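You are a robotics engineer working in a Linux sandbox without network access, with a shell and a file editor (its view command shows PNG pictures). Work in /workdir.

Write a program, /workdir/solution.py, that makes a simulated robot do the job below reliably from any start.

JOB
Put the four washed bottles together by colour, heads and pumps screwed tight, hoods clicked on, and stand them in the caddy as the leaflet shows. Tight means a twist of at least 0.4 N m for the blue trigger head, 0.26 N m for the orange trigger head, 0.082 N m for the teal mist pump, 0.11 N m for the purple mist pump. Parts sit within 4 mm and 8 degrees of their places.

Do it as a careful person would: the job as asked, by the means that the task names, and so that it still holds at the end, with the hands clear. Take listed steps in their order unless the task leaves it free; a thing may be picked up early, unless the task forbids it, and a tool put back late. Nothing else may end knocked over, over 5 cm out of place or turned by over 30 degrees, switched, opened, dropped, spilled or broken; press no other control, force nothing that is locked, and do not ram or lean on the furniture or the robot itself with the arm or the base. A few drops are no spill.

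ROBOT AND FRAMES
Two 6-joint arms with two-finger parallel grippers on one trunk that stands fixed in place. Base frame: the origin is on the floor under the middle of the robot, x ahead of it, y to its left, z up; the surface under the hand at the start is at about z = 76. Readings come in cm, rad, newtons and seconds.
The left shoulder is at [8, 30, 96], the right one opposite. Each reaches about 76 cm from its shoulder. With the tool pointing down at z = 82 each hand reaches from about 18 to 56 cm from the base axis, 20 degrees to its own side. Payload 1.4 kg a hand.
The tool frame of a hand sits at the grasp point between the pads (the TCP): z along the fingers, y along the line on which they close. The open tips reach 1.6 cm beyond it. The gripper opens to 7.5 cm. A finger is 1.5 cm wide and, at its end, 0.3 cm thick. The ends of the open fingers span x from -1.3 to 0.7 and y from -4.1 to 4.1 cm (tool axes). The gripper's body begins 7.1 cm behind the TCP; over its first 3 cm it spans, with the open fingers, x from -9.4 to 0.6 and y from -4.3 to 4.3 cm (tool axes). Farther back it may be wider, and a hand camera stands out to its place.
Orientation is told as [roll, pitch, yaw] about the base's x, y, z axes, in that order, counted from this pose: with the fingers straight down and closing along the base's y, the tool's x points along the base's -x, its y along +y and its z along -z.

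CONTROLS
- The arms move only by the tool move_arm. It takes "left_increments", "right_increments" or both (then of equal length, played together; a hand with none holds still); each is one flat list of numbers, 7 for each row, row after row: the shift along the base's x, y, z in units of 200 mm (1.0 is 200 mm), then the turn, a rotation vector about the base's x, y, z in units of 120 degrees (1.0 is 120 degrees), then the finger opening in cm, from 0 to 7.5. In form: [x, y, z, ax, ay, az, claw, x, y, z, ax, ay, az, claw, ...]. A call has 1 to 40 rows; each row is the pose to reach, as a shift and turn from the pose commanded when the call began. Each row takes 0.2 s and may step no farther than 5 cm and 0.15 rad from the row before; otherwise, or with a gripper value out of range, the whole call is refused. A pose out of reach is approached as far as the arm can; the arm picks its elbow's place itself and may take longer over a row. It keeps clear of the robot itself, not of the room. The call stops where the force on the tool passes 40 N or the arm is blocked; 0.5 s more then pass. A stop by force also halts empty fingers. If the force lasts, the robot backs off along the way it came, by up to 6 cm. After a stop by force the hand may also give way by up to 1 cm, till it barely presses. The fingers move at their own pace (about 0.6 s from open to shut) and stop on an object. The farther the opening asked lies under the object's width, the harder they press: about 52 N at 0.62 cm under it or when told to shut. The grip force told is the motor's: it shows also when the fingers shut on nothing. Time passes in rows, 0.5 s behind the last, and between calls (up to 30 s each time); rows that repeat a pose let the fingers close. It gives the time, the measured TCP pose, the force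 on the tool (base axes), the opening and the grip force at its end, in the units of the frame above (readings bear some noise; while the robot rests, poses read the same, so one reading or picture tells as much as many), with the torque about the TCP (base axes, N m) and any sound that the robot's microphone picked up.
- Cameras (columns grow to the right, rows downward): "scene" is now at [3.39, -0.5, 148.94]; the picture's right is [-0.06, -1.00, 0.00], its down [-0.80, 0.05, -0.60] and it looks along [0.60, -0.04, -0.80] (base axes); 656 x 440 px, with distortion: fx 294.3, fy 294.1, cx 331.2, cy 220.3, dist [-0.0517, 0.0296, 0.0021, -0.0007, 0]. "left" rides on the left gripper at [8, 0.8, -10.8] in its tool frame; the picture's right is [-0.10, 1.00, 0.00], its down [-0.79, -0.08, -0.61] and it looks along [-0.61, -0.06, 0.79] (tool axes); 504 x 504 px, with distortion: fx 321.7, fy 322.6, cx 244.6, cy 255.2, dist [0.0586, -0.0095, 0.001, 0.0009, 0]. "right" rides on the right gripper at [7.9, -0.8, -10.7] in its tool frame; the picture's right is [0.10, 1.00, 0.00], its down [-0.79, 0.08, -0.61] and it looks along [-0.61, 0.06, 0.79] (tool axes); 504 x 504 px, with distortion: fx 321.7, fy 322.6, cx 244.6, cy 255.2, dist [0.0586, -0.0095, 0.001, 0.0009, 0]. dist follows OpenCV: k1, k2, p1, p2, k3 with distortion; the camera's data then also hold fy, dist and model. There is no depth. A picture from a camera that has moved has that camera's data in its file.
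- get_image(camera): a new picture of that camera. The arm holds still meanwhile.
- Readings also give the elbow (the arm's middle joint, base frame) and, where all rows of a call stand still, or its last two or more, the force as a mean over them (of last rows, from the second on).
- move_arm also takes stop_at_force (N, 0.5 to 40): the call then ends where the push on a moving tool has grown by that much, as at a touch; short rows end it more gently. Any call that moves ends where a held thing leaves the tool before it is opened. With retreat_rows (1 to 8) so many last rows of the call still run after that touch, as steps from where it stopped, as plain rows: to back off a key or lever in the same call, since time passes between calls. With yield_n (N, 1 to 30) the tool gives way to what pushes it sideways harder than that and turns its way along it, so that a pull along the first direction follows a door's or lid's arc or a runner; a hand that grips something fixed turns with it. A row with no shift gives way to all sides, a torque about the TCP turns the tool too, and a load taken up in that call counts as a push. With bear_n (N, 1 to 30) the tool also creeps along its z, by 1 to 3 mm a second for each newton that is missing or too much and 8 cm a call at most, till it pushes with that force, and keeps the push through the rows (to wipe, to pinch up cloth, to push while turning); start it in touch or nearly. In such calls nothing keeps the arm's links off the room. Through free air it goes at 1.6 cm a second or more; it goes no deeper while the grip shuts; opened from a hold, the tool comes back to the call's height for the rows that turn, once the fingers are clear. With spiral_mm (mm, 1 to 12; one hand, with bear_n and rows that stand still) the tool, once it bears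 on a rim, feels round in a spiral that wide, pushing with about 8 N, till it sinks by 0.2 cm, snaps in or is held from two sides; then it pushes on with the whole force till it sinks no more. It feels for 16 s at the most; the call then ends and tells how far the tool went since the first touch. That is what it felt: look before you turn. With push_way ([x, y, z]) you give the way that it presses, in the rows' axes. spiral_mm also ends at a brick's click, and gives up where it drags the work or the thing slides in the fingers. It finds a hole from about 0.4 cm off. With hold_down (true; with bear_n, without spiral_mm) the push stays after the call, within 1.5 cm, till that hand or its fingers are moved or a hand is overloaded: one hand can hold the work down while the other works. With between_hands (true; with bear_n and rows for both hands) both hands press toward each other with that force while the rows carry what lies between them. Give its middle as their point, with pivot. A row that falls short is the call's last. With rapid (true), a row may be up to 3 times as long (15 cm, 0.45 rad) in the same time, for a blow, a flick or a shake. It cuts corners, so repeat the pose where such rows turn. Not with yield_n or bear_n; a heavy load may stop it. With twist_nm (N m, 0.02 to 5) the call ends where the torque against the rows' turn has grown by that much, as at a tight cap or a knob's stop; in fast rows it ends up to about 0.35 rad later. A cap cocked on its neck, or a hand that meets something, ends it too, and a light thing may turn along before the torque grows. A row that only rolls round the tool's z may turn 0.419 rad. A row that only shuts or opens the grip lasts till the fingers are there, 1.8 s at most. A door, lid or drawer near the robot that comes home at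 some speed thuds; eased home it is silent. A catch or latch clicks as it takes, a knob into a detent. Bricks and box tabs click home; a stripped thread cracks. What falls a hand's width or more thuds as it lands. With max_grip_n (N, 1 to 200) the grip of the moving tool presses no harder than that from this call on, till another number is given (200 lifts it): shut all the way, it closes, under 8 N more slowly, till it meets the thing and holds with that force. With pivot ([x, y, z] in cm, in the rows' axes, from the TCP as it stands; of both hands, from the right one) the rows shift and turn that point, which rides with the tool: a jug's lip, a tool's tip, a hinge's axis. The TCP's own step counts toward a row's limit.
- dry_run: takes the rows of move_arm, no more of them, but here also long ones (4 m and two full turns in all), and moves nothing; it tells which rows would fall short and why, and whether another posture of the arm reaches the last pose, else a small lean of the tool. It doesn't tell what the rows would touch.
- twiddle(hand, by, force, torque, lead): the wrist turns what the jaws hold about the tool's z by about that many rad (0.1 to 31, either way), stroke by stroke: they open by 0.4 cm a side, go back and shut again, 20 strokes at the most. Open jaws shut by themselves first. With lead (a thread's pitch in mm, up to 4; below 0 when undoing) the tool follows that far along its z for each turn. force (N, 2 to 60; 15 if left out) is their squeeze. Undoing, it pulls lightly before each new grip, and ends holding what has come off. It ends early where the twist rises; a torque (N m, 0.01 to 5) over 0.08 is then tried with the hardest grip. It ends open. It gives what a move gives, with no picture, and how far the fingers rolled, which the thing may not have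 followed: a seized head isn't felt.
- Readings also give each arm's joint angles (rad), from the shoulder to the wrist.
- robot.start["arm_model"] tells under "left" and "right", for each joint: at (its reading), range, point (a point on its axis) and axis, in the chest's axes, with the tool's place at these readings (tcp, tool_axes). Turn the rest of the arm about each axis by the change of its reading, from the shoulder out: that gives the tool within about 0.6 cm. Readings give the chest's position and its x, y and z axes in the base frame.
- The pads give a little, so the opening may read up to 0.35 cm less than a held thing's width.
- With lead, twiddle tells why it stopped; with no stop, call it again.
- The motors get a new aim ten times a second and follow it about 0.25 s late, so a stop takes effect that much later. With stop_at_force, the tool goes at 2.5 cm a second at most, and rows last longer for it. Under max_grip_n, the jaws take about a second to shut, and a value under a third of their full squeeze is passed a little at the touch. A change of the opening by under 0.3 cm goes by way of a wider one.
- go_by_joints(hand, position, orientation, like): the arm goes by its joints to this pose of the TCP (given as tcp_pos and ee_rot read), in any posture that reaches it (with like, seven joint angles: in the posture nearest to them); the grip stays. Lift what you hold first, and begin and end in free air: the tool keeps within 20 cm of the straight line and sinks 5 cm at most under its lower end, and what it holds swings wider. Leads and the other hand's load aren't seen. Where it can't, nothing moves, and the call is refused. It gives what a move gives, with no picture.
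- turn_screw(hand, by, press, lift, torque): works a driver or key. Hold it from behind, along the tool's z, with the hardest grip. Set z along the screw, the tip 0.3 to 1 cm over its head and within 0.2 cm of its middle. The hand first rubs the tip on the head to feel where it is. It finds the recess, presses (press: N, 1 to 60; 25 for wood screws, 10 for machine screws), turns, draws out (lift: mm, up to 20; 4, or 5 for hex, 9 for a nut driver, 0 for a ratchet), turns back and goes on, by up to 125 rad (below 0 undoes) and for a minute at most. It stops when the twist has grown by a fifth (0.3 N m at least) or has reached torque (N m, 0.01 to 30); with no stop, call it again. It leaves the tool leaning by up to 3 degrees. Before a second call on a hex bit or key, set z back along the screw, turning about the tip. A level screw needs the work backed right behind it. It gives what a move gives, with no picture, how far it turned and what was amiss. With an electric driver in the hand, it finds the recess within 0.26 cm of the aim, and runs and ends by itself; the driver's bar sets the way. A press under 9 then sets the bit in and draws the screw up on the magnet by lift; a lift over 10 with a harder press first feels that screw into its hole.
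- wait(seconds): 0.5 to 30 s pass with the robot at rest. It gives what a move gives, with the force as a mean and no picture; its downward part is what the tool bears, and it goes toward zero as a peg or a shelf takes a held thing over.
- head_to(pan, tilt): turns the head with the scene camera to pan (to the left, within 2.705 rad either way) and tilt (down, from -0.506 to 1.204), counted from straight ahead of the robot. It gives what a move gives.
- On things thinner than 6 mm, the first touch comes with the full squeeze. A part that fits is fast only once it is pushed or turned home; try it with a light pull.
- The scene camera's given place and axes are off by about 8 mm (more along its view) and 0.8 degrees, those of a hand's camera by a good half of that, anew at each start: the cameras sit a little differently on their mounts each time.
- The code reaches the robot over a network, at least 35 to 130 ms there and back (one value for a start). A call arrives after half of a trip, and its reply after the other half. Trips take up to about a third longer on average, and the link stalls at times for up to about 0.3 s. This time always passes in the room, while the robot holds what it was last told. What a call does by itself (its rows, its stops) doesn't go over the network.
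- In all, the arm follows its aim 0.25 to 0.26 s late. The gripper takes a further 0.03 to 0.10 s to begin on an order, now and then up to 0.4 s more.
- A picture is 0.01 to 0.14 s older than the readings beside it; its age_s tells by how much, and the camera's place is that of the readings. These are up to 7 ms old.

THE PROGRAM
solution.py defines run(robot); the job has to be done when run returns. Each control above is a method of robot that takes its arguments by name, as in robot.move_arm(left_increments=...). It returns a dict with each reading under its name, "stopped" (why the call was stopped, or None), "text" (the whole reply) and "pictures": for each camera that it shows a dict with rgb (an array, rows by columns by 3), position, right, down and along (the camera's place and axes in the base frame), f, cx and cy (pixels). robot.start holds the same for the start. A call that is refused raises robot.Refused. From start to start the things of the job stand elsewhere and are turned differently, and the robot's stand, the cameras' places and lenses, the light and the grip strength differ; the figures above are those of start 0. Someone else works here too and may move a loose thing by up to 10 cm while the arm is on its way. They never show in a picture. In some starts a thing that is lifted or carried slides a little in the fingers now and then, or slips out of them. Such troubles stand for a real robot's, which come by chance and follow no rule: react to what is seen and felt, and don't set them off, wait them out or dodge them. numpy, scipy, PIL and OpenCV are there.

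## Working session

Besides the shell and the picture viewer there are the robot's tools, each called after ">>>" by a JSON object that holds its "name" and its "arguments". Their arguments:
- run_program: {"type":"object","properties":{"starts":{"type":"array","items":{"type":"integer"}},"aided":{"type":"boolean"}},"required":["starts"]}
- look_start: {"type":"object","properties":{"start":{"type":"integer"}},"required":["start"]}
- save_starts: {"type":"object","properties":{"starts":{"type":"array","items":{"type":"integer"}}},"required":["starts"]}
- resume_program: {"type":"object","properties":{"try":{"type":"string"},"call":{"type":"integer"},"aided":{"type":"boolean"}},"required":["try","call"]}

Start 0 reads:
t: 0.0
left_tcp_pos: [39.98, 30.11, 88.5]
left_ee_rot: [0.001, -0.005, 0.0]
left_ft_force: [-0.2, 0.1, -0.4]
left_torque: [0.04, -0.02, 0.01]
left_opening: 7.5
left_grip_force: 0.1
left_joint angles: [-0.002, 0.473, 0.0, 1.618, 1.047, 1.573, -0.002]
left_elbow: [19.98, 29.99, 119.51]
right_tcp_pos: [39.91, -30.0, 88.44]
right_ee_rot: [0.003, 0.001, 0.002]
right_ft_force: [-1.0, -0.1, 0.8]
right_torque: [0.0, 0.01, 0.01]
right_opening: 7.5
right_grip_force: 0.1
right_joint angles: [-0.002, 0.475, 0.0, 1.618, 1.049, 1.567, -0.003]
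right_elbow: [20.09, -29.98, 119.48]
chest position: [-0.01, 0.0, 95.99]
chest axes: [[1.0, 0.0, 0.0], [0.0, 1.0, 0.0], [0.0, 0.0, 1.0]]
head pan, tilt: [-0.063, 0.93]
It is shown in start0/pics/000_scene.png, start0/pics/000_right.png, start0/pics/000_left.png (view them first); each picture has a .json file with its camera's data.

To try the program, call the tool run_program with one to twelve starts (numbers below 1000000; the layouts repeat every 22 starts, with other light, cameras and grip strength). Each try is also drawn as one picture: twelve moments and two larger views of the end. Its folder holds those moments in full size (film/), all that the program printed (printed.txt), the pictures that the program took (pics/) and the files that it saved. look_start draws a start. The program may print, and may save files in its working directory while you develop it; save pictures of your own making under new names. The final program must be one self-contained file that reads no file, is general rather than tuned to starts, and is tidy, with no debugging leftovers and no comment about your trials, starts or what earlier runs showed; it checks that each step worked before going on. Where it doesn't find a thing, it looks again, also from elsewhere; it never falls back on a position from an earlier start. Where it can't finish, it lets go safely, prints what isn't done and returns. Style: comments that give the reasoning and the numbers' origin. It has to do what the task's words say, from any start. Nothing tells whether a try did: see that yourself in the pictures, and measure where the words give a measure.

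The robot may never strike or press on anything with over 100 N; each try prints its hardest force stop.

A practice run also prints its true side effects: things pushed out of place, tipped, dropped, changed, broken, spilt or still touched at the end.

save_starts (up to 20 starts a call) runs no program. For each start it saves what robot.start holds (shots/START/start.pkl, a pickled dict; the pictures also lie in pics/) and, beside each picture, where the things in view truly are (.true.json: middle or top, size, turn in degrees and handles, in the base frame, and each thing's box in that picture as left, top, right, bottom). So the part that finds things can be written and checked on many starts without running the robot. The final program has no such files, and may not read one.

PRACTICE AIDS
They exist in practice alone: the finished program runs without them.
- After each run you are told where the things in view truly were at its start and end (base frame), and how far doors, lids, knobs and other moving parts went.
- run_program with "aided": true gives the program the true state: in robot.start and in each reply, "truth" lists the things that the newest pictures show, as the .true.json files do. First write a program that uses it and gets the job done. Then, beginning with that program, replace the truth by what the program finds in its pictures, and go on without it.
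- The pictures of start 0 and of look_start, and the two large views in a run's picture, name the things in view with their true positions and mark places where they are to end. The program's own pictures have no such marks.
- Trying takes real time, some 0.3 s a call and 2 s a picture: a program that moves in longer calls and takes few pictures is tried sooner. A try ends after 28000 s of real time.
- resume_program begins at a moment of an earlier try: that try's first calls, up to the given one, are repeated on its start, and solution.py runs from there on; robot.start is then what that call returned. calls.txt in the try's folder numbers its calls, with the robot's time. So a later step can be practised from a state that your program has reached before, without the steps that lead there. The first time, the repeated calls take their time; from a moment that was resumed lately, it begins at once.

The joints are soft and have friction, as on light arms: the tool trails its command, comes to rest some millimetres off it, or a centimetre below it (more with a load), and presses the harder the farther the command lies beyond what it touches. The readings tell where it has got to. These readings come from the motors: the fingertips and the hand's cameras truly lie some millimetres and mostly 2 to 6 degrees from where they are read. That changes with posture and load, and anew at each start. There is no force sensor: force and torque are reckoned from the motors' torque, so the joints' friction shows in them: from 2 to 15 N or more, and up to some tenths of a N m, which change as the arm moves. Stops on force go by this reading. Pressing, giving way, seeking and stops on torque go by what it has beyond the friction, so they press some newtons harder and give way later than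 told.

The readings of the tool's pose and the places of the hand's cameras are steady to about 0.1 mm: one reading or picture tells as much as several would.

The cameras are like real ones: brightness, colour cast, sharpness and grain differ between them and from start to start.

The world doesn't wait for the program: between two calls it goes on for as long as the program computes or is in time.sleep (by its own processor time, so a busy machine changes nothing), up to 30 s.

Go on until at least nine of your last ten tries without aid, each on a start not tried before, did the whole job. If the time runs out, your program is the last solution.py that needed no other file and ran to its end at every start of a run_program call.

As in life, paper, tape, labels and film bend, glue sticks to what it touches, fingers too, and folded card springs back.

```bash
cd /workdir; ls -laR . | head -50; cat start0/pics/*.json | head -200; nproc; free -g; python3 -c "import cv2, scipy, numpy; print(cv2.__version__, scipy.__version__, numpy.__version__)"
```

```text
.:
total 16
drwxr-xr-x  4 agent agent 4096 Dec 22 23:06 .
drwxr-xr-x 22 root  root  4096 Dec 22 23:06 ..
drwxr-xr-x  2 agent agent 4096 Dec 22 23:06 pics
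drwxr-xr-x  3 agent agent 4096 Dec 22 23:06 start0

./pics:
total 8
drwxr-xr-x 2 agent agent 4096 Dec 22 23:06 .
drwxr-xr-x 4 agent agent 4096 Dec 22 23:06 ..

./start0:
total 12
drwxr-xr-x 3 agent agent 4096 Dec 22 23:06 .
drwxr-xr-x 4 agent agent 4096 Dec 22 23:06 ..
drwxr-xr-x 2 agent agent 4096 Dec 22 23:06 pics

./start0/pics:
total 1088
drwxr-xr-x 2 agent agent   4096 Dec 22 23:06 .
drwxr-xr-x 3 agent agent   4096 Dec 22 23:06 ..
-rw-r--r-- 1 agent agent    270 Jan  1  1970 000_left.json
-rw-r--r-- 1 agent agent 323079 Jan  1  1970 000_left.png
-rw-r--r-- 1 agent agent    273 Jan  1  1970 000_right.json
-rw-r--r-- 1 agent agent 375645 Jan  1  1970 000_right.png
-rw-r--r-- 1 agent agent    274 Jan  1  1970 000_scene.json
-rw-r--r-- 1 agent agent 391644 Jan  1  1970 000_scene.png
{"position": [31.89, 30.8, 99.21], "right": [0.099, 0.9951, 0.0017], "down": [0.7853, -0.0792, 0.6141], "along": [0.6112, -0.0594, -0.7892], "f": 321.7, "cx": 244.6, "cy": 255.2, "fy": 322.6, "dist": [0.0586, -0.0095, 0.001, 0.0009, 0], "model": "radial", "age_s": 0.04}{"position": [31.88, -30.85, 99.15], "right": [-0.0988, 0.9951, 0.0029], "down": [0.7875, 0.0764, 0.6116], "along": [0.6084, 0.0627, -0.7912], "f": 321.7, "cx": 244.6, "cy": 255.2, "fy": 322.6, "dist": [0.0586, -0.0095, 0.001, 0.0009, 0], "model": "radial", "age_s": 0.041}{"position": [3.39, -0.5, 148.94], "right": [-0.0621, -0.9981, 0.0], "down": [-0.8002, 0.0498, -0.5976], "along": [0.5965, -0.0371, -0.8018], "f": 294.3, "cx": 331.2, "cy": 220.3, "fy": 294.1, "dist": [-0.0517, 0.0296, 0.0021, -0.0007, 0], "model": "radial", "age_s": 0.035}2
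               total        used        free      shared  buff/cache   available
Mem:               3           0           3           0           0           3
Swap:              0           0           0
4.12.0 1.16.1 2.3.5
```

View /workdir/start0/pics/000_scene.png

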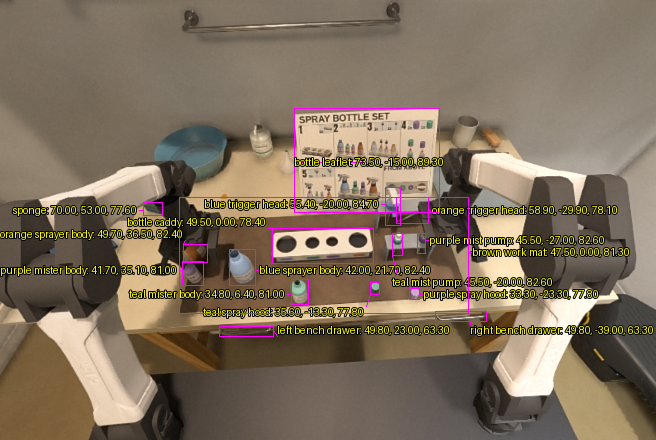

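View /workdir/start0/pics/000_left.png

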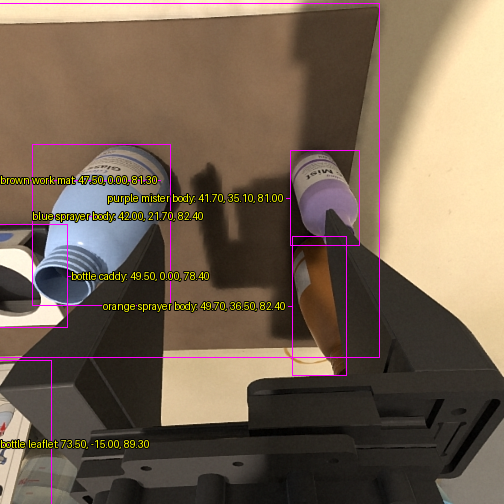

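View /workdir/start0/pics/000_right.png

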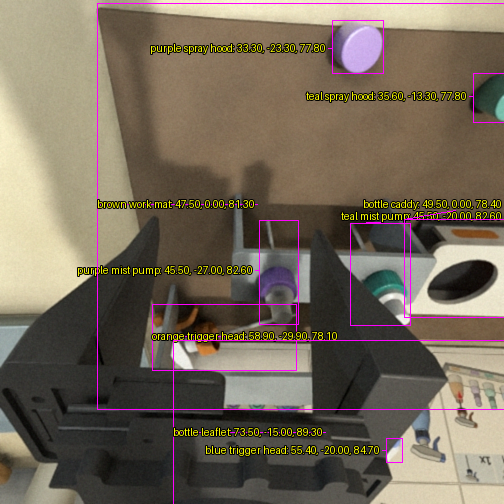

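>>> {"name": "save_starts", "arguments": {"starts": [0,1,2,3,4,5,6,7,8,9,10]}}

```text
shots/0: start.pkl, pics/000_scene.true.json, pics/000_right.true.json, pics/000_left.true.json
shots/1: start.pkl, pics/000_scene.true.json, pics/000_right.true.json, pics/000_left.true.json
shots/2: start.pkl, pics/000_scene.true.json, pics/000_right.true.json, pics/000_left.true.json
shots/3: start.pkl, pics/000_scene.true.json, pics/000_right.true.json, pics/000_left.true.json
shots/4: start.pkl, pics/000_scene.true.json, pics/000_right.true.json, pics/000_left.true.json
shots/5: start.pkl, pics/000_scene.true.json, pics/000_right.true.json, pics/000_left.true.json
shots/6: start.pkl, pics/000_scene.true.json, pics/000_right.true.json, pics/000_left.true.json
shots/7: start.pkl, pics/000_scene.true.json, pics/000_right.true.json, pics/000_left.true.json
shots/8: start.pkl, pics/000_scene.true.json, pics/000_right.true.json, pics/000_left.true.json
shots/9: start.pkl, pics/000_scene.true.json, pics/000_right.true.json, pics/000_left.true.json
shots/10: start.pkl, pics/000_scene.true.json, pics/000_right.true.json, pics/000_left.true.json
```

>>> {"name": "save_starts", "arguments": {"starts": [11,12,13,14,15,16,17,18,19,20,21]}}

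```text
shots/11: start.pkl, pics/000_scene.true.json, pics/000_right.true.json, pics/000_left.true.json
shots/12: start.pkl, pics/000_scene.true.json, pics/000_right.true.json, pics/000_left.true.json
shots/13: start.pkl, pics/000_scene.true.json, pics/000_right.true.json, pics/000_left.true.json
shots/14: start.pkl, pics/000_scene.true.json, pics/000_right.true.json, pics/000_left.true.json
shots/15: start.pkl, pics/000_scene.true.json, pics/000_right.true.json, pics/000_left.true.json
shots/16: start.pkl, pics/000_scene.true.json, pics/000_right.true.json, pics/000_left.true.json
shots/17: start.pkl, pics/000_scene.true.json, pics/000_right.true.json, pics/000_left.true.json
shots/18: start.pkl, pics/000_scene.true.json, pics/000_right.true.json, pics/000_left.true.json
shots/19: start.pkl, pics/000_scene.true.json, pics/000_right.true.json, pics/000_left.true.json
shots/20: start.pkl, pics/000_scene.true.json, pics/000_right.true.json, pics/000_left.true.json
shots/21: start.pkl, pics/000_scene.true.json, pics/000_right.true.json, pics/000_left.true.json
```

```bash
cd /workdir; ls shots/0 shots/0/pics; python3 -c "
import json
for o in json.load(open('shots/0/pics/000_scene.true.json')): print(o)
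" ; cat shots/0/pics/000_scene.true.json | head -c 600; python3 -c "
import pickle
d=pickle.load(open('shots/0/start.pkl','rb'))
for k,v in d.items():
    if k=='pictures':
        for c,p in v.items(): print(c,{a:(b if a!='rgb' else b.shape) for a,b in p.items()})
    else: print(k,repr(v))
"
```

```text
shots/0:
pics
start.pkl

shots/0/pics:
000_left.json
000_left.png
000_left.true.json
000_right.json
000_right.png
000_right.true.json
000_scene.json
000_scene.png
000_scene.true.json
time_s
things
{"time_s": 0.0, "things": [{"name": "blue sprayer body", "centre": [42.0, 21.7, 82.4], "size": [5.6, 5.5, 11.7], "yaw": -70.0, "tilt": 0, "foot_top_z": [76.6, 88.3], "box": [229, 249, 255, 285]}, {"name": "teal mister body", "centre": [34.8, 6.4, 81.0], "size": [3.8, 3.8, 8.8], "yaw": -31.0, "tilt": 0, "foot_top_z": [76.6, 85.4], "box": [291, 279, 308, 304]}, {"name": "purple mister body", "centre": [41.7, 35.1, 81.0], "size": [3.2, 3.2, 8.8], "yaw": -114.0, "tilt": 0, "foot_top_z": [76.6, 85.4], "box": [182, 261, 203, 285]}, {"name": "orange sprayer body", "centre": [49.7, 36.5, 82.4], "size"stopped None
text 't: 0.0\nleft_tcp_pos: [39.98, 30.11, 88.5]\nleft_ee_rot: [0.001, -0.005, 0.0]\nleft_ft_force: [-0.2, 0.1, -0.4]\nleft_torque: [0.04, -0.02, 0.01]\nleft_opening: 7.5\nleft_grip_force: 0.1\nleft_joint angles: [-0.002, 0.473, 0.0, 1.618, 1.047, 1.573, -0.002]\nleft_elbow: [19.98, 29.99, 119.51]\nright_tcp_pos: [39.91, -30.0, 88.44]\nright_ee_rot: [0.003, 0.001, 0.002]\nright_ft_force: [-1.0, -0.1, 0.8]\nright_torque: [0.0, 0.01, 0.01]\nright_opening: 7.5\nright_grip_force: 0.1\nright_joint angles: [-0.002, 0.475, 0.0, 1.618, 1.049, 1.567, -0.003]\nright_elbow: [20.09, -29.98, 119.48]\nchest position: [-0.01, 0.0, 95.99]\nchest axes: [[1.0, 0.0, 0.0], [0.0, 1.0, 0.0], [0.0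, 0.0, 1.0]]\nhead pan, tilt: [-0.063, 0.93]'
t 0.0
left_tcp_pos [39.98, 30.11, 88.5]
left_ee_rot [0.001, -0.005, 0.0]
left_ft_force [-0.2, 0.1, -0.4]
left_torque [0.04, -0.02, 0.01]
left_opening 7.5
left_grip_force 0.1
left_joint angles [-0.002, 0.473, 0.0, 1.618, 1.047, 1.573, -0.002]
left_elbow [19.98, 29.99, 119.51]
right_tcp_pos [39.91, -30.0, 88.44]
right_ee_rot [0.003, 0.001, 0.002]
right_ft_force [-1.0, -0.1, 0.8]
right_torque [0.0, 0.01, 0.01]
right_opening 7.5
right_grip_force 0.1
right_joint angles [-0.002, 0.475, 0.0, 1.618, 1.049, 1.567, -0.003]
right_elbow [20.09, -29.98, 119.48]
chest position [-0.01, 0.0, 95.99]
chest axes [[1.0, 0.0, 0.0], [0.0, 1.0, 0.0], [0.0, 0.0, 1.0]]
head pan, tilt [-0.063, 0.93]
scene {'position': array([  3.39,  -0.5 , 148.94]), 'right': array([-0.0621, -0.9981,  0.    ]), 'down': array([-0.8002,  0.0498, -0.5976]), 'along': array([ 0.5965, -0.0371, -0.8018]), 'f': 294.3, 'cx': 331.2, 'cy': 220.3, 'fy': 294.1, 'dist': array([-0.0517,  0.0296,  0.0021, -0.0007,  0.    ]), 'model': 'radial', 'age_s': 0.035, 'rgb': (440, 656, 3)}
right {'position': array([ 31.88, -30.85,  99.15]), 'right': array([-0.0988,  0.9951,  0.0029]), 'down': array([0.7875, 0.0764, 0.6116]), 'along': array([ 0.6084,  0.0627, -0.7912]), 'f': 321.7, 'cx': 244.6, 'cy': 255.2, 'fy': 322.6, 'dist': array([ 0.0586, -0.0095,  0.001 ,  0.0009,  0.    ]), 'model': 'radial', 'age_s': 0.041, 'rgb': (504, 504, 3)}
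left {'position': array([31.89, 30.8 , 99.21]), 'right': array([0.099 , 0.9951, 0.0017]), 'down': array([ 0.7853, -0.0792,  0.6141]), 'along': array([ 0.6112, -0.0594, -0.7892]), 'f': 321.7, 'cx': 244.6, 'cy': 255.2, 'fy': 322.6, 'dist': array([ 0.0586, -0.0095,  0.001 ,  0.0009,  0.    ]), 'model': 'radial', 'age_s': 0.04, 'rgb': (504, 504, 3)}
arm_model {'left': {'at': [-0.00122, 0.47281, 0.0, 1.61757, 1.04685, 1.57307, -0.00192], 'range': [[-2.58309, 3.01942], [-1.53589, 2.05949], [0.0, 0.0], [0.03491, 3.05433], [-1.53589, 1.53589], [0.03491, 3.10669], [-2.05949, 2.05949]], 'point': [[6.0, 30.0, -4.09], [8.0, 30.0, 0.0], [8.0, 30.0, 0.0], [20.02, 30.01, 23.5], [44.27, 30.04, 16.55], [48.25, 30.05, 9.16], [44.32, 30.05, 5.62]], 'axis': [[0.0, 0.0, -1.0], [-0.0012, 1.0, 0.0], [0.0, 0.0, 0.0], [-0.0012, 1.0, 0.0], [-0.0012, 1.0, 0.0], [1.0, 0.0012, 0.0044], [-0.0044, -0.0023, 1.0]], 'slides': [False, False, False, False, False, False, False], 'tcp': [39.97, 30.09, -7.5], 'tool_axes': [[-1.0, 0.0008, -0.0044], [0.0008, 1.0, 0.0023], [0.0044, 0.0023, -1.0]]}, 'right': {'at': [-0.00087, 0.47438, 0.0, 1.61844, 1.04807, 1.56713, -0.00279], 'range': [[-2.58309, 3.01942], [-1.53589, 2.05949], [0.0, 0.0], [0.03491, 3.05433], [-1.53589, 1.53589], [0.03491, 3.10669], [-2.05949, 2.05949]], 'point': [[6.0, -30.0, -4.09], [8.0, -30.0, 0.0], [8.0, -30.0, 0.0], [20.06, -30.01, 23.48], [44.29, -30.03, 16.47], [48.24, -30.04, 9.07], [44.29, -30.02, 5.54]], 'axis': [[0.0, 0.0, 1.0], [0.0009, 1.0, 0.0], [0.0, 0.0, 0.0], [0.0009, 1.0, 0.0], [0.0009, 1.0, 0.0], [-1.0, 0.0009, -0.0006], [0.0006, 0.0037, -1.0]], 'slides': [False, False, False, False, False, False, False], 'tcp': [39.9, -29.98, -7.56], 'tool_axes': [[-1.0, -0.0018, -0.0006], [-0.0019, 1.0, 0.0037], [0.0006, 0.0037, -1.0]]}}
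```

```bash
cd /workdir; python3 -c "
import json
for o in json.load(open('shots/0/pics/000_scene.true.json'))['things']: print(o)
" 
python3 - <<'E'
import json,collections
D=collections.defaultdict(list)
for s in range(22):
    seen={}
    for c in ['scene','left','right']:
        for o in json.load(open(f'shots/{s}/pics/000_{c}.true.json'))['things']:
            seen[o['name']]=o
    for n,o in seen.items(): D[n].append((s,o))
for n,l in D.items():
    print(n)
    for s,o in l: print('   ',s,o.get('centre'),o.get('size'),o.get('yaw'),o.get('tilt'),o.get('foot_top_z'))
E
```

```text
{'name': 'blue sprayer body', 'centre': [42.0, 21.7, 82.4], 'size': [5.6, 5.5, 11.7], 'yaw': -70.0, 'tilt': 0, 'foot_top_z': [76.6, 88.3], 'box': [229, 249, 255, 285]}
{'name': 'teal mister body', 'centre': [34.8, 6.4, 81.0], 'size': [3.8, 3.8, 8.8], 'yaw': -31.0, 'tilt': 0, 'foot_top_z': [76.6, 85.4], 'box': [291, 279, 308, 304]}
{'name': 'purple mister body', 'centre': [41.7, 35.1, 81.0], 'size': [3.2, 3.2, 8.8], 'yaw': -114.0, 'tilt': 0, 'foot_top_z': [76.6, 85.4], 'box': [182, 261, 203, 285]}
{'name': 'orange sprayer body', 'centre': [49.7, 36.5, 82.4], 'size': [5.1, 5.0, 11.7], 'yaw': 51.0, 'tilt': 0, 'foot_top_z': [76.6, 88.3], 'box': [183, 244, 207, 262]}
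{'name': 'blue trigger head', 'centre': [55.4, -20.0, 84.7], 'size': [7.8, 3.3, 14.4], 'yaw': 0.0, 'tilt': 0, 'foot_top_z': [77.5, 91.9], 'box': [385, 187, 400, 225]}
{'name': 'orange trigger head', 'centre': [58.9, -29.9, 78.1], 'size': [7.8, 3.3, 14.4], 'yaw': 24.0, 'tilt': 88, 'foot_top_z': [75.2, 80.9], 'box': [396, 197, 428, 223]}
{'name': 'teal mist pump', 'centre': [45.5, -20.0, 82.6], 'size': [2.4, 2.4, 10.1], 'yaw': -90.0, 'tilt': 0, 'foot_top_z': [77.6, 87.6], 'box': [392, 233, 402, 255]}
{'name': 'purple mist pump', 'centre': [45.5, -27.0, 82.6], 'size': [2.4, 2.4, 10.1], 'yaw': -90.0, 'tilt': 0, 'foot_top_z': [77.6, 87.6], 'box': [417, 233, 425, 253]}
{'name': 'teal spray hood', 'centre': [35.6, -13.3, 77.8], 'size': [2.2, 2.2, 2.4], 'yaw': 3.0, 'tilt': 0, 'foot_top_z': [76.6, 78.9], 'box': [370, 282, 379, 294]}
{'name': 'purple spray hood', 'centre': [33.3, -23.3, 77.8], 'size': [2.2, 2.2, 2.4], 'yaw': 51.0, 'tilt': 0, 'foot_top_z': [76.6, 78.9], 'box': [409, 288, 419, 299]}
{'name': 'left bench drawer', 'centre': [49.8, 23.0, 63.3], 'handles': [[29.9, 23.0, 65.9]], 'moves': 'slides', 'axis': [-1.0, 0.0, 0.0], 'now': 0.0, 'shut_open': [0.0, 31.0], 'box': [219, 326, 273, 336]}
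{'name': 'right bench drawer', 'centre': [49.8, -39.0, 63.3], 'handles': [[29.9, -39.0, 65.9]], 'moves': 'slides', 'axis': [-1.0, 0.0, 0.0], 'now': 0.0, 'shut_open': [0.0, 31.0], 'box': [435, 311, 486, 321]}
{'name': 'brown work mat', 'centre': [47.5, 0.0, 81.3], 'size': [76.0, 30.0, 10.6], 'yaw': -90.0, 'tilt': 0, 'foot_top_z': [76.0, 86.6], 'box': [179, 197, 468, 313]}
{'name': 'bottle caddy', 'centre': [49.5, 0.0, 78.4], 'size': [28.0, 8.2, 3.6], 'yaw': -90.0, 'tilt': 0, 'foot_top_z': [76.6, 80.2], 'box': [272, 228, 373, 263]}
{'name': 'bottle leaflet', 'centre': [73.5, -15.0, 89.3], 'size': [42.0, 19.3, 26.5], 'yaw': -90.0, 'tilt': 0, 'foot_top_z': [76.0, 102.5], 'box': [294, 108, 439, 212]}
{'name': 'sponge', 'centre': [70.0, 53.0, 77.6], 'corners': [[71.3, 47.8, 76.3], [74.3, 56.2, 76.3], [68.7, 58.2, 76.3], [65.6, 49.8, 77.7]], 'top_z': 79.2, 'box': [143, 202, 162, 215]}
blue sprayer body
    0 [42.0, 21.7, 82.4] [5.6, 5.5, 11.7] -70.0 0 [76.6, 88.3]
    1 [52.9, 12.9, 82.4] [5.6, 5.5, 11.7] -35.0 0 [76.6, 88.3]
    2 [54.4, 29.4, 82.4] [5.6, 5.5, 11.7] -47.0 0 [76.6, 88.3]
    3 [57.2, 5.3, 82.4] [5.6, 5.5, 11.7] -50.0 0 [76.6, 88.3]
    4 [55.8, 32.8, 82.4] [5.6, 5.5, 11.7] -160.0 0 [76.6, 88.3]
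    5 [35.9, 3.1, 82.4] [5.6, 5.5, 11.7] -50.0 0 [76.6, 88.3]
    6 [58.9, 12.7, 82.4] [5.6, 5.5, 11.7] -79.0 0 [76.6, 88.3]
    7 [35.1, 9.4, 82.4] [5.6, 5.5, 11.7] 174.0 0 [76.6, 88.3]
    8 [66.3, 25.8, 82.4] [5.6, 5.5, 11.7] -81.0 0 [76.6, 88.3]
    9 [68.0, 2.2, 78.8] [5.6, 5.5, 11.7] -83.0 89 [75.3, 82.3]
    10 [58.8, 19.0, 82.4] [5.6, 5.5, 11.7] 72.0 0 [76.6, 88.3]
    11 [44.2, 3.6, 82.4] [5.6, 5.5, 11.7] 14.0 0 [76.6, 88.3]
    12 [40.6, 41.2, 82.4] [5.6, 5.5, 11.7] 31.0 0 [76.6, 88.3]
    13 [39.3, 36.8, 82.4] [5.6, 5.5, 11.7] -122.0 0 [76.6, 88.3]
    14 [48.1, 15.4, 82.4] [5.6, 5.5, 11.7] -173.0 0 [76.6, 88.3]
    15 [53.8, -1.5, 82.4] [5.6, 5.5, 11.7] -52.0 0 [76.6, 88.3]
    16 [55.2, 15.2, 82.4] [5.6, 5.5, 11.7] 158.0 0 [76.6, 88.3]
    17 [34.5, -1.9, 82.4] [5.6, 5.5, 11.7] -142.0 0 [76.6, 88.3]
    18 [39.3, 43.9, 78.8] [5.6, 5.5, 11.7] 167.0 89 [75.9, 81.7]
    19 [51.6, 20.4, 82.4] [5.6, 5.5, 11.7] 36.0 0 [76.6, 88.3]
    20 [42.6, 5.6, 82.4] [5.6, 5.5, 11.7] -128.0 0 [76.6, 88.3]
    21 [62.2, 7.0, 82.4] [5.6, 5.5, 11.7] 156.0 0 [76.6, 88.3]
teal mister body
    0 [34.8, 6.4, 81.0] [3.8, 3.8, 8.8] -31.0 0 [76.6, 85.4]
    1 [60.9, 7.1, 81.0] [3.8, 3.8, 8.8] 124.0 0 [76.6, 85.4]
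    2 [63.4, 2.7, 77.8] [3.8, 3.8, 8.8] -95.0 91 [75.5, 80.2]
    3 [35.9, -16.3, 81.0] [3.8, 3.8, 8.8] -129.0 0 [76.6, 85.4]
    4 [42.0, 21.3, 81.0] [3.8, 3.8, 8.8] -98.0 0 [76.6, 85.4]
    5 [45.6, 15.4, 81.0] [3.8, 3.8, 8.8] -90.0 0 [76.6, 85.4]
    6 [33.6, 2.7, 81.0] [3.8, 3.8, 8.8] 139.0 0 [76.6, 85.4]
    7 [39.0, -23.0, 81.0] [3.8, 3.8, 8.8] -4.0 0 [76.6, 85.4]
    8 [64.8, 5.1, 81.0] [3.8, 3.8, 8.8] 147.0 0 [76.6, 85.4]
    9 [32.1, 0.0, 81.0] [3.8, 3.8, 8.8] -176.0 0 [76.6, 85.4]
    10 [39.7, 23.2, 81.0] [3.8, 3.8, 8.8] 11.0 0 [76.6, 85.4]
    11 [45.4, 31.4, 81.0] [3.8, 3.8, 8.8] -34.0 0 [76.6, 85.4]
    12 [50.6, 42.3, 81.0] [3.8, 3.8, 8.8] 169.0 0 [76.6, 85.4]
    13 [33.3, -5.5, 81.0] [3.8, 3.8, 8.8] 4.0 0 [76.6, 85.4]
    14 [33.3, -10.5, 81.0] [3.8, 3.8, 8.8] -25.0 0 [76.6, 85.4]
    15 [28.7, -25.6, 81.0] [3.8, 3.8, 8.8] -163.0 0 [76.6, 85.4]
    16 [31.2, 0.0, 81.0] [3.8, 3.8, 8.8] -29.0 0 [76.6, 85.4]
    17 [31.2, 14.7, 81.0] [3.8, 3.8, 8.8] 157.0 0 [76.6, 85.4]
    18 [39.2, 19.8, 81.0] [3.8, 3.8, 8.8] 28.0 0 [76.6, 85.4]
    19 [42.8, 17.7, 81.0] [3.8, 3.8, 8.8] 11.0 0 [76.6, 85.4]
    20 [40.3, 22.2, 81.0] [3.8, 3.8, 8.8] 114.0 0 [76.6, 85.4]
    21 [36.5, -6.5, 81.0] [3.8, 3.8, 8.8] 11.0 0 [76.6, 85.4]
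purple mister body
    0 [41.7, 35.1, 81.0] [3.2, 3.2, 8.8] -114.0 0 [76.6, 85.4]
    1 [60.3, -1.1, 81.0] [3.2, 3.2, 8.8] -74.0 0 [76.6, 85.4]
    2 [28.0, 7.1, 81.0] [3.2, 3.2, 8.8] -159.0 0 [76.6, 85.4]
    3 [29.9, 8.3, 81.0] [3.2, 3.2, 8.8] -41.0 0 [76.6, 85.4]
    4 [36.3, 13.6, 81.0] [3.2, 3.2, 8.8] 83.0 0 [76.6, 85.4]
    5 [47.6, 38.3, 80.4] [3.2, 3.2, 8.8] 108.0 0 [76.0, 84.8]
    6 [45.5, 16.3, 81.0] [3.2, 3.2, 8.8] 38.0 0 [76.6, 85.4]
    7 [59.6, 3.6, 81.0] [3.2, 3.2, 8.8] 32.0 0 [76.6, 85.4]
    8 [43.6, 7.1, 81.0] [3.2, 3.2, 8.8] -132.0 0 [76.6, 85.4]
    9 [30.2, 13.1, 81.0] [3.2, 3.2, 8.8] 84.0 0 [76.6, 85.4]
    10 [38.8, 32.0, 81.0] [3.2, 3.2, 8.8] -86.0 0 [76.6, 85.4]
    11 [38.5, 19.5, 81.0] [3.2, 3.2, 8.8] 43.0 0 [76.6, 85.4]
    12 [73.2, 17.6, 77.6] [3.2, 3.2, 8.8] -92.0 90 [75.4, 79.8]
    13 [60.8, 13.1, 81.0] [3.2, 3.2, 8.8] 101.0 0 [76.6, 85.4]
    14 [68.2, 21.7, 77.6] [3.2, 3.2, 8.8] 89.0 90 [75.6, 79.5]
    15 [36.8, 7.4, 81.0] [3.2, 3.2, 8.8] -121.0 0 [76.6, 85.4]
    16 [56.0, 33.6, 81.0] [3.2, 3.2, 8.8] -94.0 0 [76.6, 85.4]
    17 [57.1, 19.7, 81.0] [3.2, 3.2, 8.8] -114.0 0 [76.6, 85.4]
    18 [34.0, 4.8, 81.0] [3.2, 3.2, 8.8] 142.0 0 [76.6, 85.4]
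    19 [47.3, 0.2, 81.0] [3.2, 3.2, 8.8] 0.0 0 [76.6, 85.4]
    20 [41.8, 15.7, 81.0] [3.2, 3.2, 8.8] -169.0 0 [76.6, 85.4]
    21 [33.3, 15.1, 81.0] [3.2, 3.2, 8.8] -118.0 0 [76.6, 85.4]
orange sprayer body
    0 [49.7, 36.5, 82.4] [5.1, 5.0, 11.7] 51.0 0 [76.6, 88.3]
    1 [37.2, -1.2, 82.4] [5.1, 5.0, 11.7] 164.0 0 [76.6, 88.3]
    2 [45.1, 15.2, 82.4] [5.1, 5.0, 11.7] -109.0 0 [76.6, 88.3]
    3 [28.2, -3.4, 82.4] [5.1, 5.0, 11.7] 130.0 0 [76.6, 88.3]
    4 [59.7, 23.6, 82.4] [5.1, 5.0, 11.7] 25.0 0 [76.6, 88.3]
    5 [73.7, 16.8, 78.5] [5.1, 5.0, 11.7] 79.0 101 [74.1, 82.9]
    6 [45.5, 26.3, 82.4] [5.1, 5.0, 11.7] -165.0 0 [76.6, 88.3]
    7 [37.6, -2.5, 82.4] [5.1, 5.0, 11.7] 85.0 0 [76.6, 88.3]
    8 [49.8, 32.7, 82.4] [5.1, 5.0, 11.7] 106.0 0 [76.6, 88.3]
    9 [44.3, 11.0, 82.4] [5.1, 5.0, 11.7] 115.0 0 [76.6, 88.3]
    10 [40.4, 8.7, 82.4] [5.1, 5.0, 11.7] 103.0 0 [76.6, 88.3]
    11 [46.9, 19.3, 82.4] [5.1, 5.0, 11.7] 153.0 0 [76.6, 88.3]
    12 [55.3, 52.2, 78.5] [5.1, 5.0, 11.7] -171.0 101 [73.9, 83.0]
    13 [39.7, 16.9, 82.4] [5.1, 5.0, 11.7] 38.0 0 [76.6, 88.3]
    14 [46.7, 31.4, 82.4] [5.1, 5.0, 11.7] 103.0 0 [76.6, 88.3]
    15 [29.9, 0.1, 82.4] [5.1, 5.0, 11.7] -38.0 0 [76.6, 88.3]
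    16 [35.5, 35.4, 82.4] [5.1, 5.0, 11.7] 106.0 0 [76.6, 88.3]
    17 [50.6, 31.9, 82.4] [5.1, 5.0, 11.7] -162.0 0 [76.6, 88.3]
    18 [54.4, 27.3, 82.4] [5.1, 5.0, 11.7] -32.0 0 [76.6, 88.3]
    19 [38.8, -5.3, 82.4] [5.1, 5.0, 11.7] 48.0 0 [76.6, 88.3]
    20 [59.5, 23.1, 82.4] [5.1, 5.0, 11.7] 173.0 0 [76.6, 88.3]
    21 [40.9, 31.1, 82.4] [5.1, 5.0, 11.7] -1.0 0 [76.6, 88.3]
blue trigger head
    0 [55.4, -20.0, 84.7] [7.8, 3.3, 14.4] 0.0 0 [77.5, 91.9]
    1 [52.1, -35.9, 79.0] [7.8, 3.3, 14.4] 92.0 102 [75.8, 82.2]
    2 [54.3, -20.6, 78.8] [7.8, 3.3, 14.4] 171.0 99 [75.7, 82.0]
    3 [50.4, -30.0, 84.7] [7.8, 3.3, 14.4] 0.0 0 [77.5, 91.9]
    4 [55.4, -25.0, 84.7] [7.8, 3.3, 14.4] 0.0 0 [77.5, 91.9]
    5 [53.2, -28.9, 79.0] [7.8, 3.3, 14.4] -144.0 102 [75.8, 82.1]
    6 [52.7, -32.9, 79.0] [7.8, 3.3, 14.4] -80.0 102 [75.8, 82.2]
    7 [52.7, -31.5, 79.0] [7.8, 3.3, 14.4] 7.0 102 [75.8, 82.1]
    8 [57.0, -28.9, 79.0] [7.8, 3.3, 14.4] -97.0 102 [75.8, 82.1]
    9 [50.4, -35.0, 84.7] [7.8, 3.3, 14.4] 0.0 0 [77.5, 91.9]
    10 [58.7, -22.9, 78.9] [7.8, 3.3, 14.4] 166.0 101 [75.7, 82.2]
    11 [60.4, -20.0, 84.7] [7.8, 3.3, 14.4] 0.0 0 [77.5, 91.9]
    12 [57.4, -18.6, 79.0] [7.8, 3.3, 14.4] -83.0 102 [75.8, 82.2]
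    13 [55.4, -20.0, 84.7] [7.8, 3.3, 14.4] 0.0 0 [77.5, 91.9]
    14 [53.7, -24.4, 82.9] [7.8, 3.3, 14.4] -163.0 43 [75.0, 90.8]
    15 [50.4, -35.0, 84.7] [7.8, 3.3, 14.4] 0.0 0 [77.5, 91.9]
    16 [50.4, -20.0, 84.7] [7.8, 3.3, 14.4] 0.0 0 [77.5, 91.9]
    17 [48.0, -27.9, 79.0] [7.8, 3.3, 14.4] -80.0 102 [75.8, 82.1]
    18 [54.7, -24.1, 79.0] [7.8, 3.3, 14.4] -14.0 102 [75.8, 82.1]
    19 [60.4, -30.0, 84.7] [7.8, 3.3, 14.4] 0.0 0 [77.5, 91.9]
    20 [60.4, -20.0, 84.7] [7.8, 3.3, 14.4] 0.0 0 [77.5, 91.9]
    21 [55.4, -25.0, 84.7] [7.8, 3.3, 14.4] 0.0 0 [77.5, 91.9]
orange trigger head
    0 [58.9, -29.9, 78.1] [7.8, 3.3, 14.4] 24.0 88 [75.2, 80.9]
    1 [54.5, -55.5, 82.5] [7.8, 3.3, 14.4] -90.0 22 [74.3, 90.6]
    2 [52.1, -34.2, 79.3] [7.8, 3.3, 14.4] -77.0 107 [75.3, 83.3]
    3 [53.0, -39.5, 78.2] [7.8, 3.3, 14.4] 34.0 91 [75.7, 80.8]
    4 [70.7, -51.1, 78.8] [7.8, 3.3, 14.4] -23.0 102 [75.6, 82.0]
    5 [55.4, -37.0, 84.7] [7.8, 3.3, 14.4] 0.0 0 [77.5, 91.9]
    6 [52.4, -42.8, 79.0] [7.8, 3.3, 14.4] 173.0 102 [75.8, 82.1]
    7 [52.5, -46.2, 78.9] [7.8, 3.3, 14.4] -20.0 107 [75.2, 82.6]
    8 [50.6, -46.7, 77.8] [7.8, 3.3, 14.4] -150.0 92 [75.8, 79.8]
    9 [46.0, -53.6, 78.4] [7.8, 3.3, 14.4] 49.0 102 [75.2, 81.6]
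    10 [59.0, -39.0, 78.1] [7.8, 3.3, 14.4] 24.0 80 [74.9, 81.2]
    11 [55.0, -34.8, 79.0] [7.8, 3.3, 14.4] -84.0 102 [75.8, 82.1]
    12 [58.8, -32.4, 79.0] [7.8, 3.3, 14.4] -101.0 102 [75.8, 82.1]
    13 [56.4, -54.0, 79.2] [7.8, 3.3, 14.4] -162.0 107 [75.0, 83.4]
    14 [51.3, -41.1, 78.5] [7.8, 3.3, 14.4] -162.0 96 [75.7, 81.3]
    15 [47.1, -51.6, 79.0] [7.8, 3.3, 14.4] -122.0 102 [75.8, 82.2]
    16 [54.5, -33.4, 78.0] [7.8, 3.3, 14.4] 9.0 80 [75.1, 81.0]
    17 [50.4, -37.0, 84.7] [7.8, 3.3, 14.4] 0.0 0 [77.5, 91.9]
    18 [45.1, -41.7, 79.0] [7.8, 3.3, 14.4] -116.0 102 [75.8, 82.2]
    19 [56.3, -42.2, 79.0] [7.8, 3.3, 14.4] 107.0 102 [75.8, 82.1]
    20 [39.3, -41.0, 83.1] [7.8, 3.3, 14.4] 177.0 178 [75.8, 90.5]
    21 [52.8, -36.3, 79.0] [7.8, 3.3, 14.4] -49.0 102 [75.8, 82.2]
teal mist pump
    0 [45.5, -20.0, 82.6] [2.4, 2.4, 10.1] -90.0 0 [77.6, 87.6]
    1 [45.5, -35.0, 82.6] [2.4, 2.4, 10.1] -90.0 0 [77.6, 87.6]
    2 [40.5, -25.0, 82.6] [2.4, 2.4, 10.1] -90.0 0 [77.6, 87.6]
    3 [40.5, -30.0, 82.6] [2.4, 2.4, 10.1] -90.0 0 [77.6, 87.6]
    4 [45.5, -25.0, 82.6] [2.4, 2.4, 10.1] -90.0 0 [77.6, 87.6]
    5 [45.5, -25.0, 82.6] [2.4, 2.4, 10.1] -90.0 0 [77.6, 87.6]
    6 [45.5, -30.0, 82.6] [2.4, 2.4, 10.1] -90.0 0 [77.6, 87.7]
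    7 [45.5, -30.0, 82.6] [2.4, 2.4, 10.1] -90.0 0 [77.6, 87.6]
    8 [50.4, -25.0, 82.7] [2.4, 2.4, 10.1] -90.0 4 [77.6, 87.8]
    9 [40.5, -35.0, 82.6] [2.4, 2.4, 10.1] -90.0 0 [77.6, 87.6]
    10 [45.5, -25.0, 82.6] [2.4, 2.4, 10.1] -90.0 0 [77.6, 87.6]
    11 [50.5, -20.0, 82.6] [2.4, 2.4, 10.1] -90.0 0 [77.6, 87.6]
    12 [50.5, -15.0, 82.6] [2.4, 2.4, 10.1] -90.0 0 [77.6, 87.6]
    13 [45.5, -20.0, 82.6] [2.4, 2.4, 10.1] -90.0 0 [77.6, 87.6]
    14 [45.4, -25.0, 82.6] [2.4, 2.4, 10.1] -89.0 0 [77.6, 87.6]
    15 [40.4, -35.3, 82.6] [2.4, 2.4, 10.1] -28.0 0 [77.6, 87.6]
    16 [40.5, -20.0, 82.6] [2.4, 2.4, 10.1] -90.0 0 [77.6, 87.6]
    17 [40.5, -25.0, 82.6] [2.4, 2.4, 10.1] -90.0 0 [77.6, 87.6]
    18 [40.5, -25.0, 82.6] [2.4, 2.4, 10.1] -90.0 0 [77.6, 87.6]
    19 [50.5, -30.0, 82.6] [2.4, 2.4, 10.1] -90.0 0 [77.6, 87.6]
    20 [50.5, -20.0, 82.6] [2.4, 2.4, 10.1] -90.0 0 [77.6, 87.6]
    21 [45.5, -25.0, 82.6] [2.4, 2.4, 10.1] -90.0 0 [77.6, 87.6]
purple mist pump
    0 [45.5, -27.0, 82.6] [2.4, 2.4, 10.1] -90.0 0 [77.6, 87.6]
    1 [45.5, -42.0, 82.6] [2.4, 2.4, 10.1] -90.0 0 [77.6, 87.6]
    2 [40.5, -32.0, 82.6] [2.4, 2.4, 10.1] -90.0 0 [77.6, 87.6]
    3 [40.5, -37.0, 82.6] [2.4, 2.4, 10.1] -90.0 0 [77.6, 87.6]
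    4 [45.5, -32.0, 82.6] [2.4, 2.4, 10.1] -90.0 0 [77.6, 87.6]
    5 [45.5, -32.0, 82.6] [2.4, 2.4, 10.1] -90.0 0 [77.6, 87.6]
    6 [45.5, -37.0, 82.6] [2.4, 2.4, 10.1] -90.0 0 [77.6, 87.6]
    7 [45.5, -37.0, 82.6] [2.4, 2.4, 10.1] -90.0 0 [77.6, 87.6]
    8 [50.5, -32.1, 82.6] [2.4, 2.4, 10.1] -90.0 1 [77.6, 87.7]
    9 [40.5, -42.0, 82.6] [2.4, 2.4, 10.1] -90.0 0 [77.6, 87.6]
    10 [45.5, -32.0, 82.6] [2.4, 2.4, 10.1] -90.0 0 [77.6, 87.6]
    11 [50.5, -27.0, 82.6] [2.4, 2.4, 10.1] -90.0 0 [77.6, 87.6]
    12 [50.5, -22.0, 82.6] [2.4, 2.4, 10.1] -90.0 0 [77.6, 87.6]
    13 [45.5, -27.0, 82.6] [2.4, 2.4, 10.1] -90.0 0 [77.6, 87.6]
    14 [45.5, -32.0, 82.6] [2.4, 2.4, 10.1] -90.0 0 [77.6, 87.6]
    15 [40.5, -42.0, 82.6] [2.4, 2.4, 10.1] -90.0 0 [77.6, 87.6]
    16 [40.5, -27.0, 82.6] [2.4, 2.4, 10.1] -90.0 0 [77.6, 87.6]
    17 [40.5, -32.0, 82.6] [2.4, 2.4, 10.1] -90.0 0 [77.6, 87.6]
    18 [40.5, -32.0, 82.6] [2.4, 2.4, 10.1] -90.0 0 [77.6, 87.6]
    19 [50.5, -37.0, 82.6] [2.4, 2.4, 10.1] -90.0 0 [77.6, 87.6]
    20 [50.5, -27.0, 82.6] [2.4, 2.4, 10.1] -90.0 0 [77.6, 87.6]
    21 [45.5, -32.0, 82.6] [2.4, 2.4, 10.1] -90.0 0 [77.6, 87.6]
teal spray hood
    0 [35.6, -13.3, 77.8] [2.2, 2.2, 2.4] 3.0 0 [76.6, 78.9]
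    1 [41.4, -30.8, 77.8] [2.2, 2.2, 2.4] 85.0 0 [76.6, 78.9]
    2 [25.8, -27.4, 77.2] [2.2, 2.2, 2.4] -159.0 0 [76.0, 78.3]
    3 [31.0, -27.0, 77.8] [2.2, 2.2, 2.4] -179.0 0 [76.6, 78.9]
    4 [30.2, -17.4, 77.1] [2.2, 2.2, 2.4] -94.0 90 [75.6, 78.7]
    5 [41.1, -17.1, 77.8] [2.2, 2.2, 2.4] -73.0 0 [76.6, 78.9]
    6 [39.6, -30.0, 77.8] [2.2, 2.2, 2.4] 87.0 0 [76.6, 78.9]
    7 [33.7, -29.0, 77.8] [2.2, 2.2, 2.4] 101.0 0 [76.6, 78.9]
    8 [39.5, -20.4, 77.8] [2.2, 2.2, 2.4] -27.0 0 [76.6, 78.9]
    9 [29.5, -36.9, 77.8] [2.2, 2.2, 2.4] 116.0 0 [76.6, 78.9]
    10 [39.2, -21.4, 77.8] [2.2, 2.2, 2.4] 115.0 0 [76.6, 78.9]
    11 [36.3, -18.2, 77.2] [2.2, 2.2, 2.4] 124.0 0 [76.0, 78.3]
    12 [46.8, -14.0, 77.8] [2.2, 2.2, 2.4] -94.0 0 [76.6, 78.9]
    13 [30.4, -14.8, 77.2] [2.2, 2.2, 2.4] -62.0 0 [76.0, 78.3]
    14 [34.6, -25.4, 77.8] [2.2, 2.2, 2.4] 153.0 0 [76.6, 78.9]
    15 [32.4, -37.8, 77.8] [2.2, 2.2, 2.4] -114.0 0 [76.6, 78.9]
    16 [25.5, -15.3, 77.2] [2.2, 2.2, 2.4] -75.0 0 [76.0, 78.3]
    17 [29.7, -20.2, 77.8] [2.2, 2.2, 2.4] 59.0 0 [76.6, 78.9]
    18 [29.4, -23.8, 77.8] [2.2, 2.2, 2.4] 66.0 0 [76.6, 78.9]
    19 [43.6, -22.5, 77.8] [2.2, 2.2, 2.4] 156.0 0 [76.6, 78.9]
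    20 [38.9, -13.3, 77.8] [2.2, 2.2, 2.4] 130.0 0 [76.6, 78.9]
    21 [34.1, -22.9, 77.8] [2.2, 2.2, 2.4] -18.0 0 [76.6, 78.9]
purple spray hood
    0 [33.3, -23.3, 77.8] [2.2, 2.2, 2.4] 51.0 0 [76.6, 78.9]
    1 [34.4, -40.0, 77.8] [2.2, 2.2, 2.4] 83.0 0 [76.6, 78.9]
    2 [33.5, -33.2, 77.8] [2.2, 2.2, 2.4] 128.0 0 [76.6, 78.9]
    3 [35.0, -34.7, 77.8] [2.2, 2.2, 2.4] -111.0 0 [76.6, 78.9]
    4 [37.2, -33.5, 77.8] [2.2, 2.2, 2.4] -55.0 0 [76.6, 78.9]
    5 [37.2, -32.6, 77.8] [2.2, 2.2, 2.4] 26.0 0 [76.6, 78.9]
    6 [30.4, -34.8, 77.2] [2.2, 2.2, 2.4] -90.0 0 [76.0, 78.3]
    7 [34.2, -38.0, 77.8] [2.2, 2.2, 2.4] 87.0 0 [76.6, 78.9]
    8 [38.2, -33.8, 77.8] [2.2, 2.2, 2.4] -114.0 0 [76.6, 78.9]
    9 [25.2, -41.0, 77.1] [2.2, 2.2, 2.4] 85.0 90 [76.0, 78.2]
    10 [34.1, -29.2, 77.8] [2.2, 2.2, 2.4] 167.0 0 [76.6, 78.9]
    11 [44.9, -28.6, 77.8] [2.2, 2.2, 2.4] -43.0 0 [76.6, 78.9]
    12 [46.4, -27.5, 77.8] [2.2, 2.2, 2.4] 9.0 0 [76.6, 78.9]
    13 [38.3, -29.4, 77.8] [2.2, 2.2, 2.4] -64.0 0 [76.6, 78.9]
    14 [41.0, -39.6, 77.8] [2.2, 2.2, 2.4] 174.0 0 [76.6, 78.9]
    15 [35.1, -46.4, 77.8] [2.2, 2.2, 2.4] 35.0 0 [76.6, 78.9]
    16 [25.4, -19.8, 77.2] [2.2, 2.2, 2.4] 10.0 0 [76.0, 78.3]
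    17 [30.8, -33.3, 77.8] [2.2, 2.2, 2.4] 169.0 0 [76.6, 78.9]
    18 [36.0, -27.7, 77.8] [2.2, 2.2, 2.4] 104.0 0 [76.6, 78.9]
    19 [43.8, -32.4, 77.8] [2.2, 2.2, 2.4] 38.0 0 [76.6, 78.9]
    20 [44.5, -30.2, 77.8] [2.2, 2.2, 2.4] 73.0 0 [76.6, 78.9]
    21 [38.5, -26.9, 77.8] [2.2, 2.2, 2.4] -122.0 0 [76.6, 78.9]
left bench drawer
    0 [49.8, 23.0, 63.3] None None None None
    3 [44.8, 13.0, 63.3] None None None None
    4 [49.8, 18.0, 63.3] None None None None
    6 [49.8, 13.0, 63.3] None None None None
    9 [44.8, 8.0, 63.3] None None None None
    10 [49.8, 18.0, 63.3] None None None None
    11 [54.8, 23.0, 63.3] None None None None
    13 [49.8, 23.0, 63.3] None None None None
    14 [49.8, 18.0, 63.3] None None None None
    15 [44.8, 8.0, 63.3] None None None None
    16 [44.8, 23.0, 63.3] None None None None
    18 [44.8, 18.0, 63.3] None None None None
    19 [54.8, 13.0, 63.3] None None None None
    20 [54.8, 23.0, 63.3] None None None None
    21 [49.8, 18.0, 63.3] None None None None
right bench drawer
    0 [49.8, -39.0, 63.3] None None None None
    2 [44.8, -44.0, 63.3] None None None None
    3 [44.8, -49.0, 63.3] None None None None
    4 [49.8, -44.0, 63.3] None None None None
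    5 [49.8, -44.0, 63.3] None None None None
    9 [44.8, -54.0, 63.3] None None None None
    11 [54.8, -39.0, 63.3] None None None None
    13 [49.8, -39.0, 63.3] None None None None
    14 [49.8, -44.0, 63.3] None None None None
    15 [44.8, -54.0, 63.3] None None None None
    16 [44.8, -39.0, 63.3] None None None None
    17 [44.8, -44.0, 63.3] None None None None
    19 [54.8, -49.0, 63.3] None None None None
    20 [54.8, -39.0, 63.3] None None None None
    21 [49.8, -44.0, 63.3] None None None None
brown work mat
    0 [47.5, 0.0, 81.3] [76.0, 30.0, 10.6] -90.0 0 [76.0, 86.6]
    3 [42.5, -10.0, 81.3] [76.0, 30.0, 10.6] -90.0 0 [76.0, 86.6]
    4 [47.5, -5.0, 81.3] [76.0, 30.0, 10.6] -90.0 0 [76.0, 86.6]
    6 [47.5, -10.0, 81.3] [76.0, 30.0, 10.6] -90.0 0 [76.0, 86.6]
    8 [52.5, -5.0, 81.3] [76.0, 30.0, 10.6] -90.0 0 [76.0, 86.6]
    10 [47.5, -5.0, 81.3] [76.0, 30.0, 10.6] -90.0 0 [76.0, 86.6]
    11 [52.5, 0.0, 81.3] [76.0, 30.0, 10.6] -90.0 0 [76.0, 86.6]
    13 [47.5, 0.0, 81.3] [76.0, 30.0, 10.6] -90.0 0 [76.0, 86.6]
    14 [47.5, -5.0, 81.3] [76.0, 30.0, 10.6] -90.0 0 [76.0, 86.6]
    16 [42.5, 0.0, 81.3] [76.0, 30.0, 10.6] -90.0 0 [76.0, 86.6]
    17 [42.5, -5.0, 81.3] [76.0, 30.0, 10.6] -90.0 0 [76.0, 86.6]
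    18 [42.5, -5.0, 81.3] [76.0, 30.0, 10.6] -90.0 0 [76.0, 86.6]
    20 [52.5, 0.0, 81.3] [76.0, 30.0, 10.6] -90.0 0 [76.0, 86.6]
    21 [47.5, -5.0, 81.3] [76.0, 30.0, 10.6] -90.0 0 [76.0, 86.6]
bottle caddy
    0 [49.5, 0.0, 78.4] [28.0, 8.2, 3.6] -90.0 0 [76.6, 80.2]
    3 [44.5, -10.0, 78.4] [28.0, 8.2, 3.6] -90.0 0 [76.6, 80.2]
    4 [49.5, -5.0, 78.4] [28.0, 8.2, 3.6] -90.0 0 [76.6, 80.2]
    6 [49.5, -10.0, 78.4] [28.0, 8.2, 3.6] -90.0 0 [76.6, 80.2]
    8 [54.5, -5.0, 78.4] [28.0, 8.2, 3.6] -90.0 0 [76.6, 80.2]
    10 [49.5, -5.0, 78.4] [28.0, 8.2, 3.6] -90.0 0 [76.6, 80.2]
    11 [54.5, 0.0, 78.4] [28.0, 8.2, 3.6] -90.0 0 [76.6, 80.2]
    13 [49.5, 0.0, 78.4] [28.0, 8.2, 3.6] -90.0 0 [76.6, 80.2]
    14 [49.5, -5.0, 78.4] [28.0, 8.2, 3.6] -90.0 0 [76.6, 80.2]
    16 [44.5, 0.0, 78.4] [28.0, 8.2, 3.6] -90.0 0 [76.6, 80.2]
    17 [44.5, -5.0, 78.4] [28.0, 8.2, 3.6] -90.0 0 [76.6, 80.2]
    18 [44.5, -5.0, 78.4] [28.0, 8.2, 3.6] -90.0 0 [76.6, 80.2]
    19 [54.5, -10.0, 78.4] [28.0, 8.2, 3.6] -90.0 0 [76.6, 80.2]
    20 [54.5, 0.0, 78.4] [28.0, 8.2, 3.6] -90.0 0 [76.6, 80.2]
    21 [49.5, -5.0, 78.4] [28.0, 8.2, 3.6] -90.0 0 [76.6, 80.2]
bottle leaflet
    0 [73.5, -15.0, 89.3] [42.0, 19.3, 26.5] -90.0 0 [76.0, 102.5]
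    3 [68.5, -25.0, 89.3] [42.0, 19.3, 26.5] -90.0 0 [76.0, 102.5]
    4 [73.5, -20.0, 89.3] [42.0, 19.3, 26.5] -90.0 0 [76.0, 102.5]
    11 [78.5, -15.0, 89.3] [42.0, 19.3, 26.5] -90.0 0 [76.0, 102.5]
    13 [73.5, -15.0, 89.3] [42.0, 19.3, 26.5] -90.0 0 [76.0, 102.5]
    14 [73.5, -20.0, 89.3] [42.0, 19.3, 26.5] -90.0 0 [76.0, 102.5]
    16 [68.5, -15.0, 89.3] [42.0, 19.3, 26.5] -90.0 0 [76.0, 102.5]
    17 [68.5, -20.0, 89.3] [42.0, 19.3, 26.5] -90.0 0 [76.0, 102.5]
    18 [68.5, -20.0, 89.3] [42.0, 19.3, 26.5] -90.0 0 [76.0, 102.5]
    20 [78.5, -15.0, 89.3] [42.0, 19.3, 26.5] -90.0 0 [76.0, 102.5]
    21 [73.5, -20.0, 89.3] [42.0, 19.3, 26.5] -90.0 0 [76.0, 102.5]
sponge
    0 [70.0, 53.0, 77.6] None None None None
    2 [65.0, 48.0, 77.6] None None None None
    3 [65.0, 43.0, 77.6] None None None None
    4 [70.0, 48.0, 77.6] None None None None
    9 [65.0, 38.0, 77.6] None None None None
    11 [75.0, 53.0, 77.6] None None None None
    13 [70.0, 53.0, 77.6] None None None None
    14 [70.0, 48.0, 77.6] None None None None
    15 [65.0, 38.0, 77.6] None None None None
    16 [65.0, 53.0, 77.6] None None None None
    17 [65.0, 48.0, 77.6] None None None None
    19 [75.0, 43.0, 77.6] None None None None
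    21 [70.0, 48.0, 77.6] None None None None
blue gym shorts
    1 [50.7, 57.9, 79.5] None None None None
    2 [45.7, 67.9, 79.5] None None None None
    5 [50.7, 67.9, 79.5] None None None None
    7 [50.7, 62.9, 79.5] None None None None
    8 [55.7, 67.9, 79.5] None None None None
    9 [45.7, 57.9, 79.5] None None None None
    15 [45.7, 57.9, 79.5] None None None None
    17 [45.7, 67.9, 79.5] None None None None
    19 [55.7, 62.9, 79.5] None None None None
```

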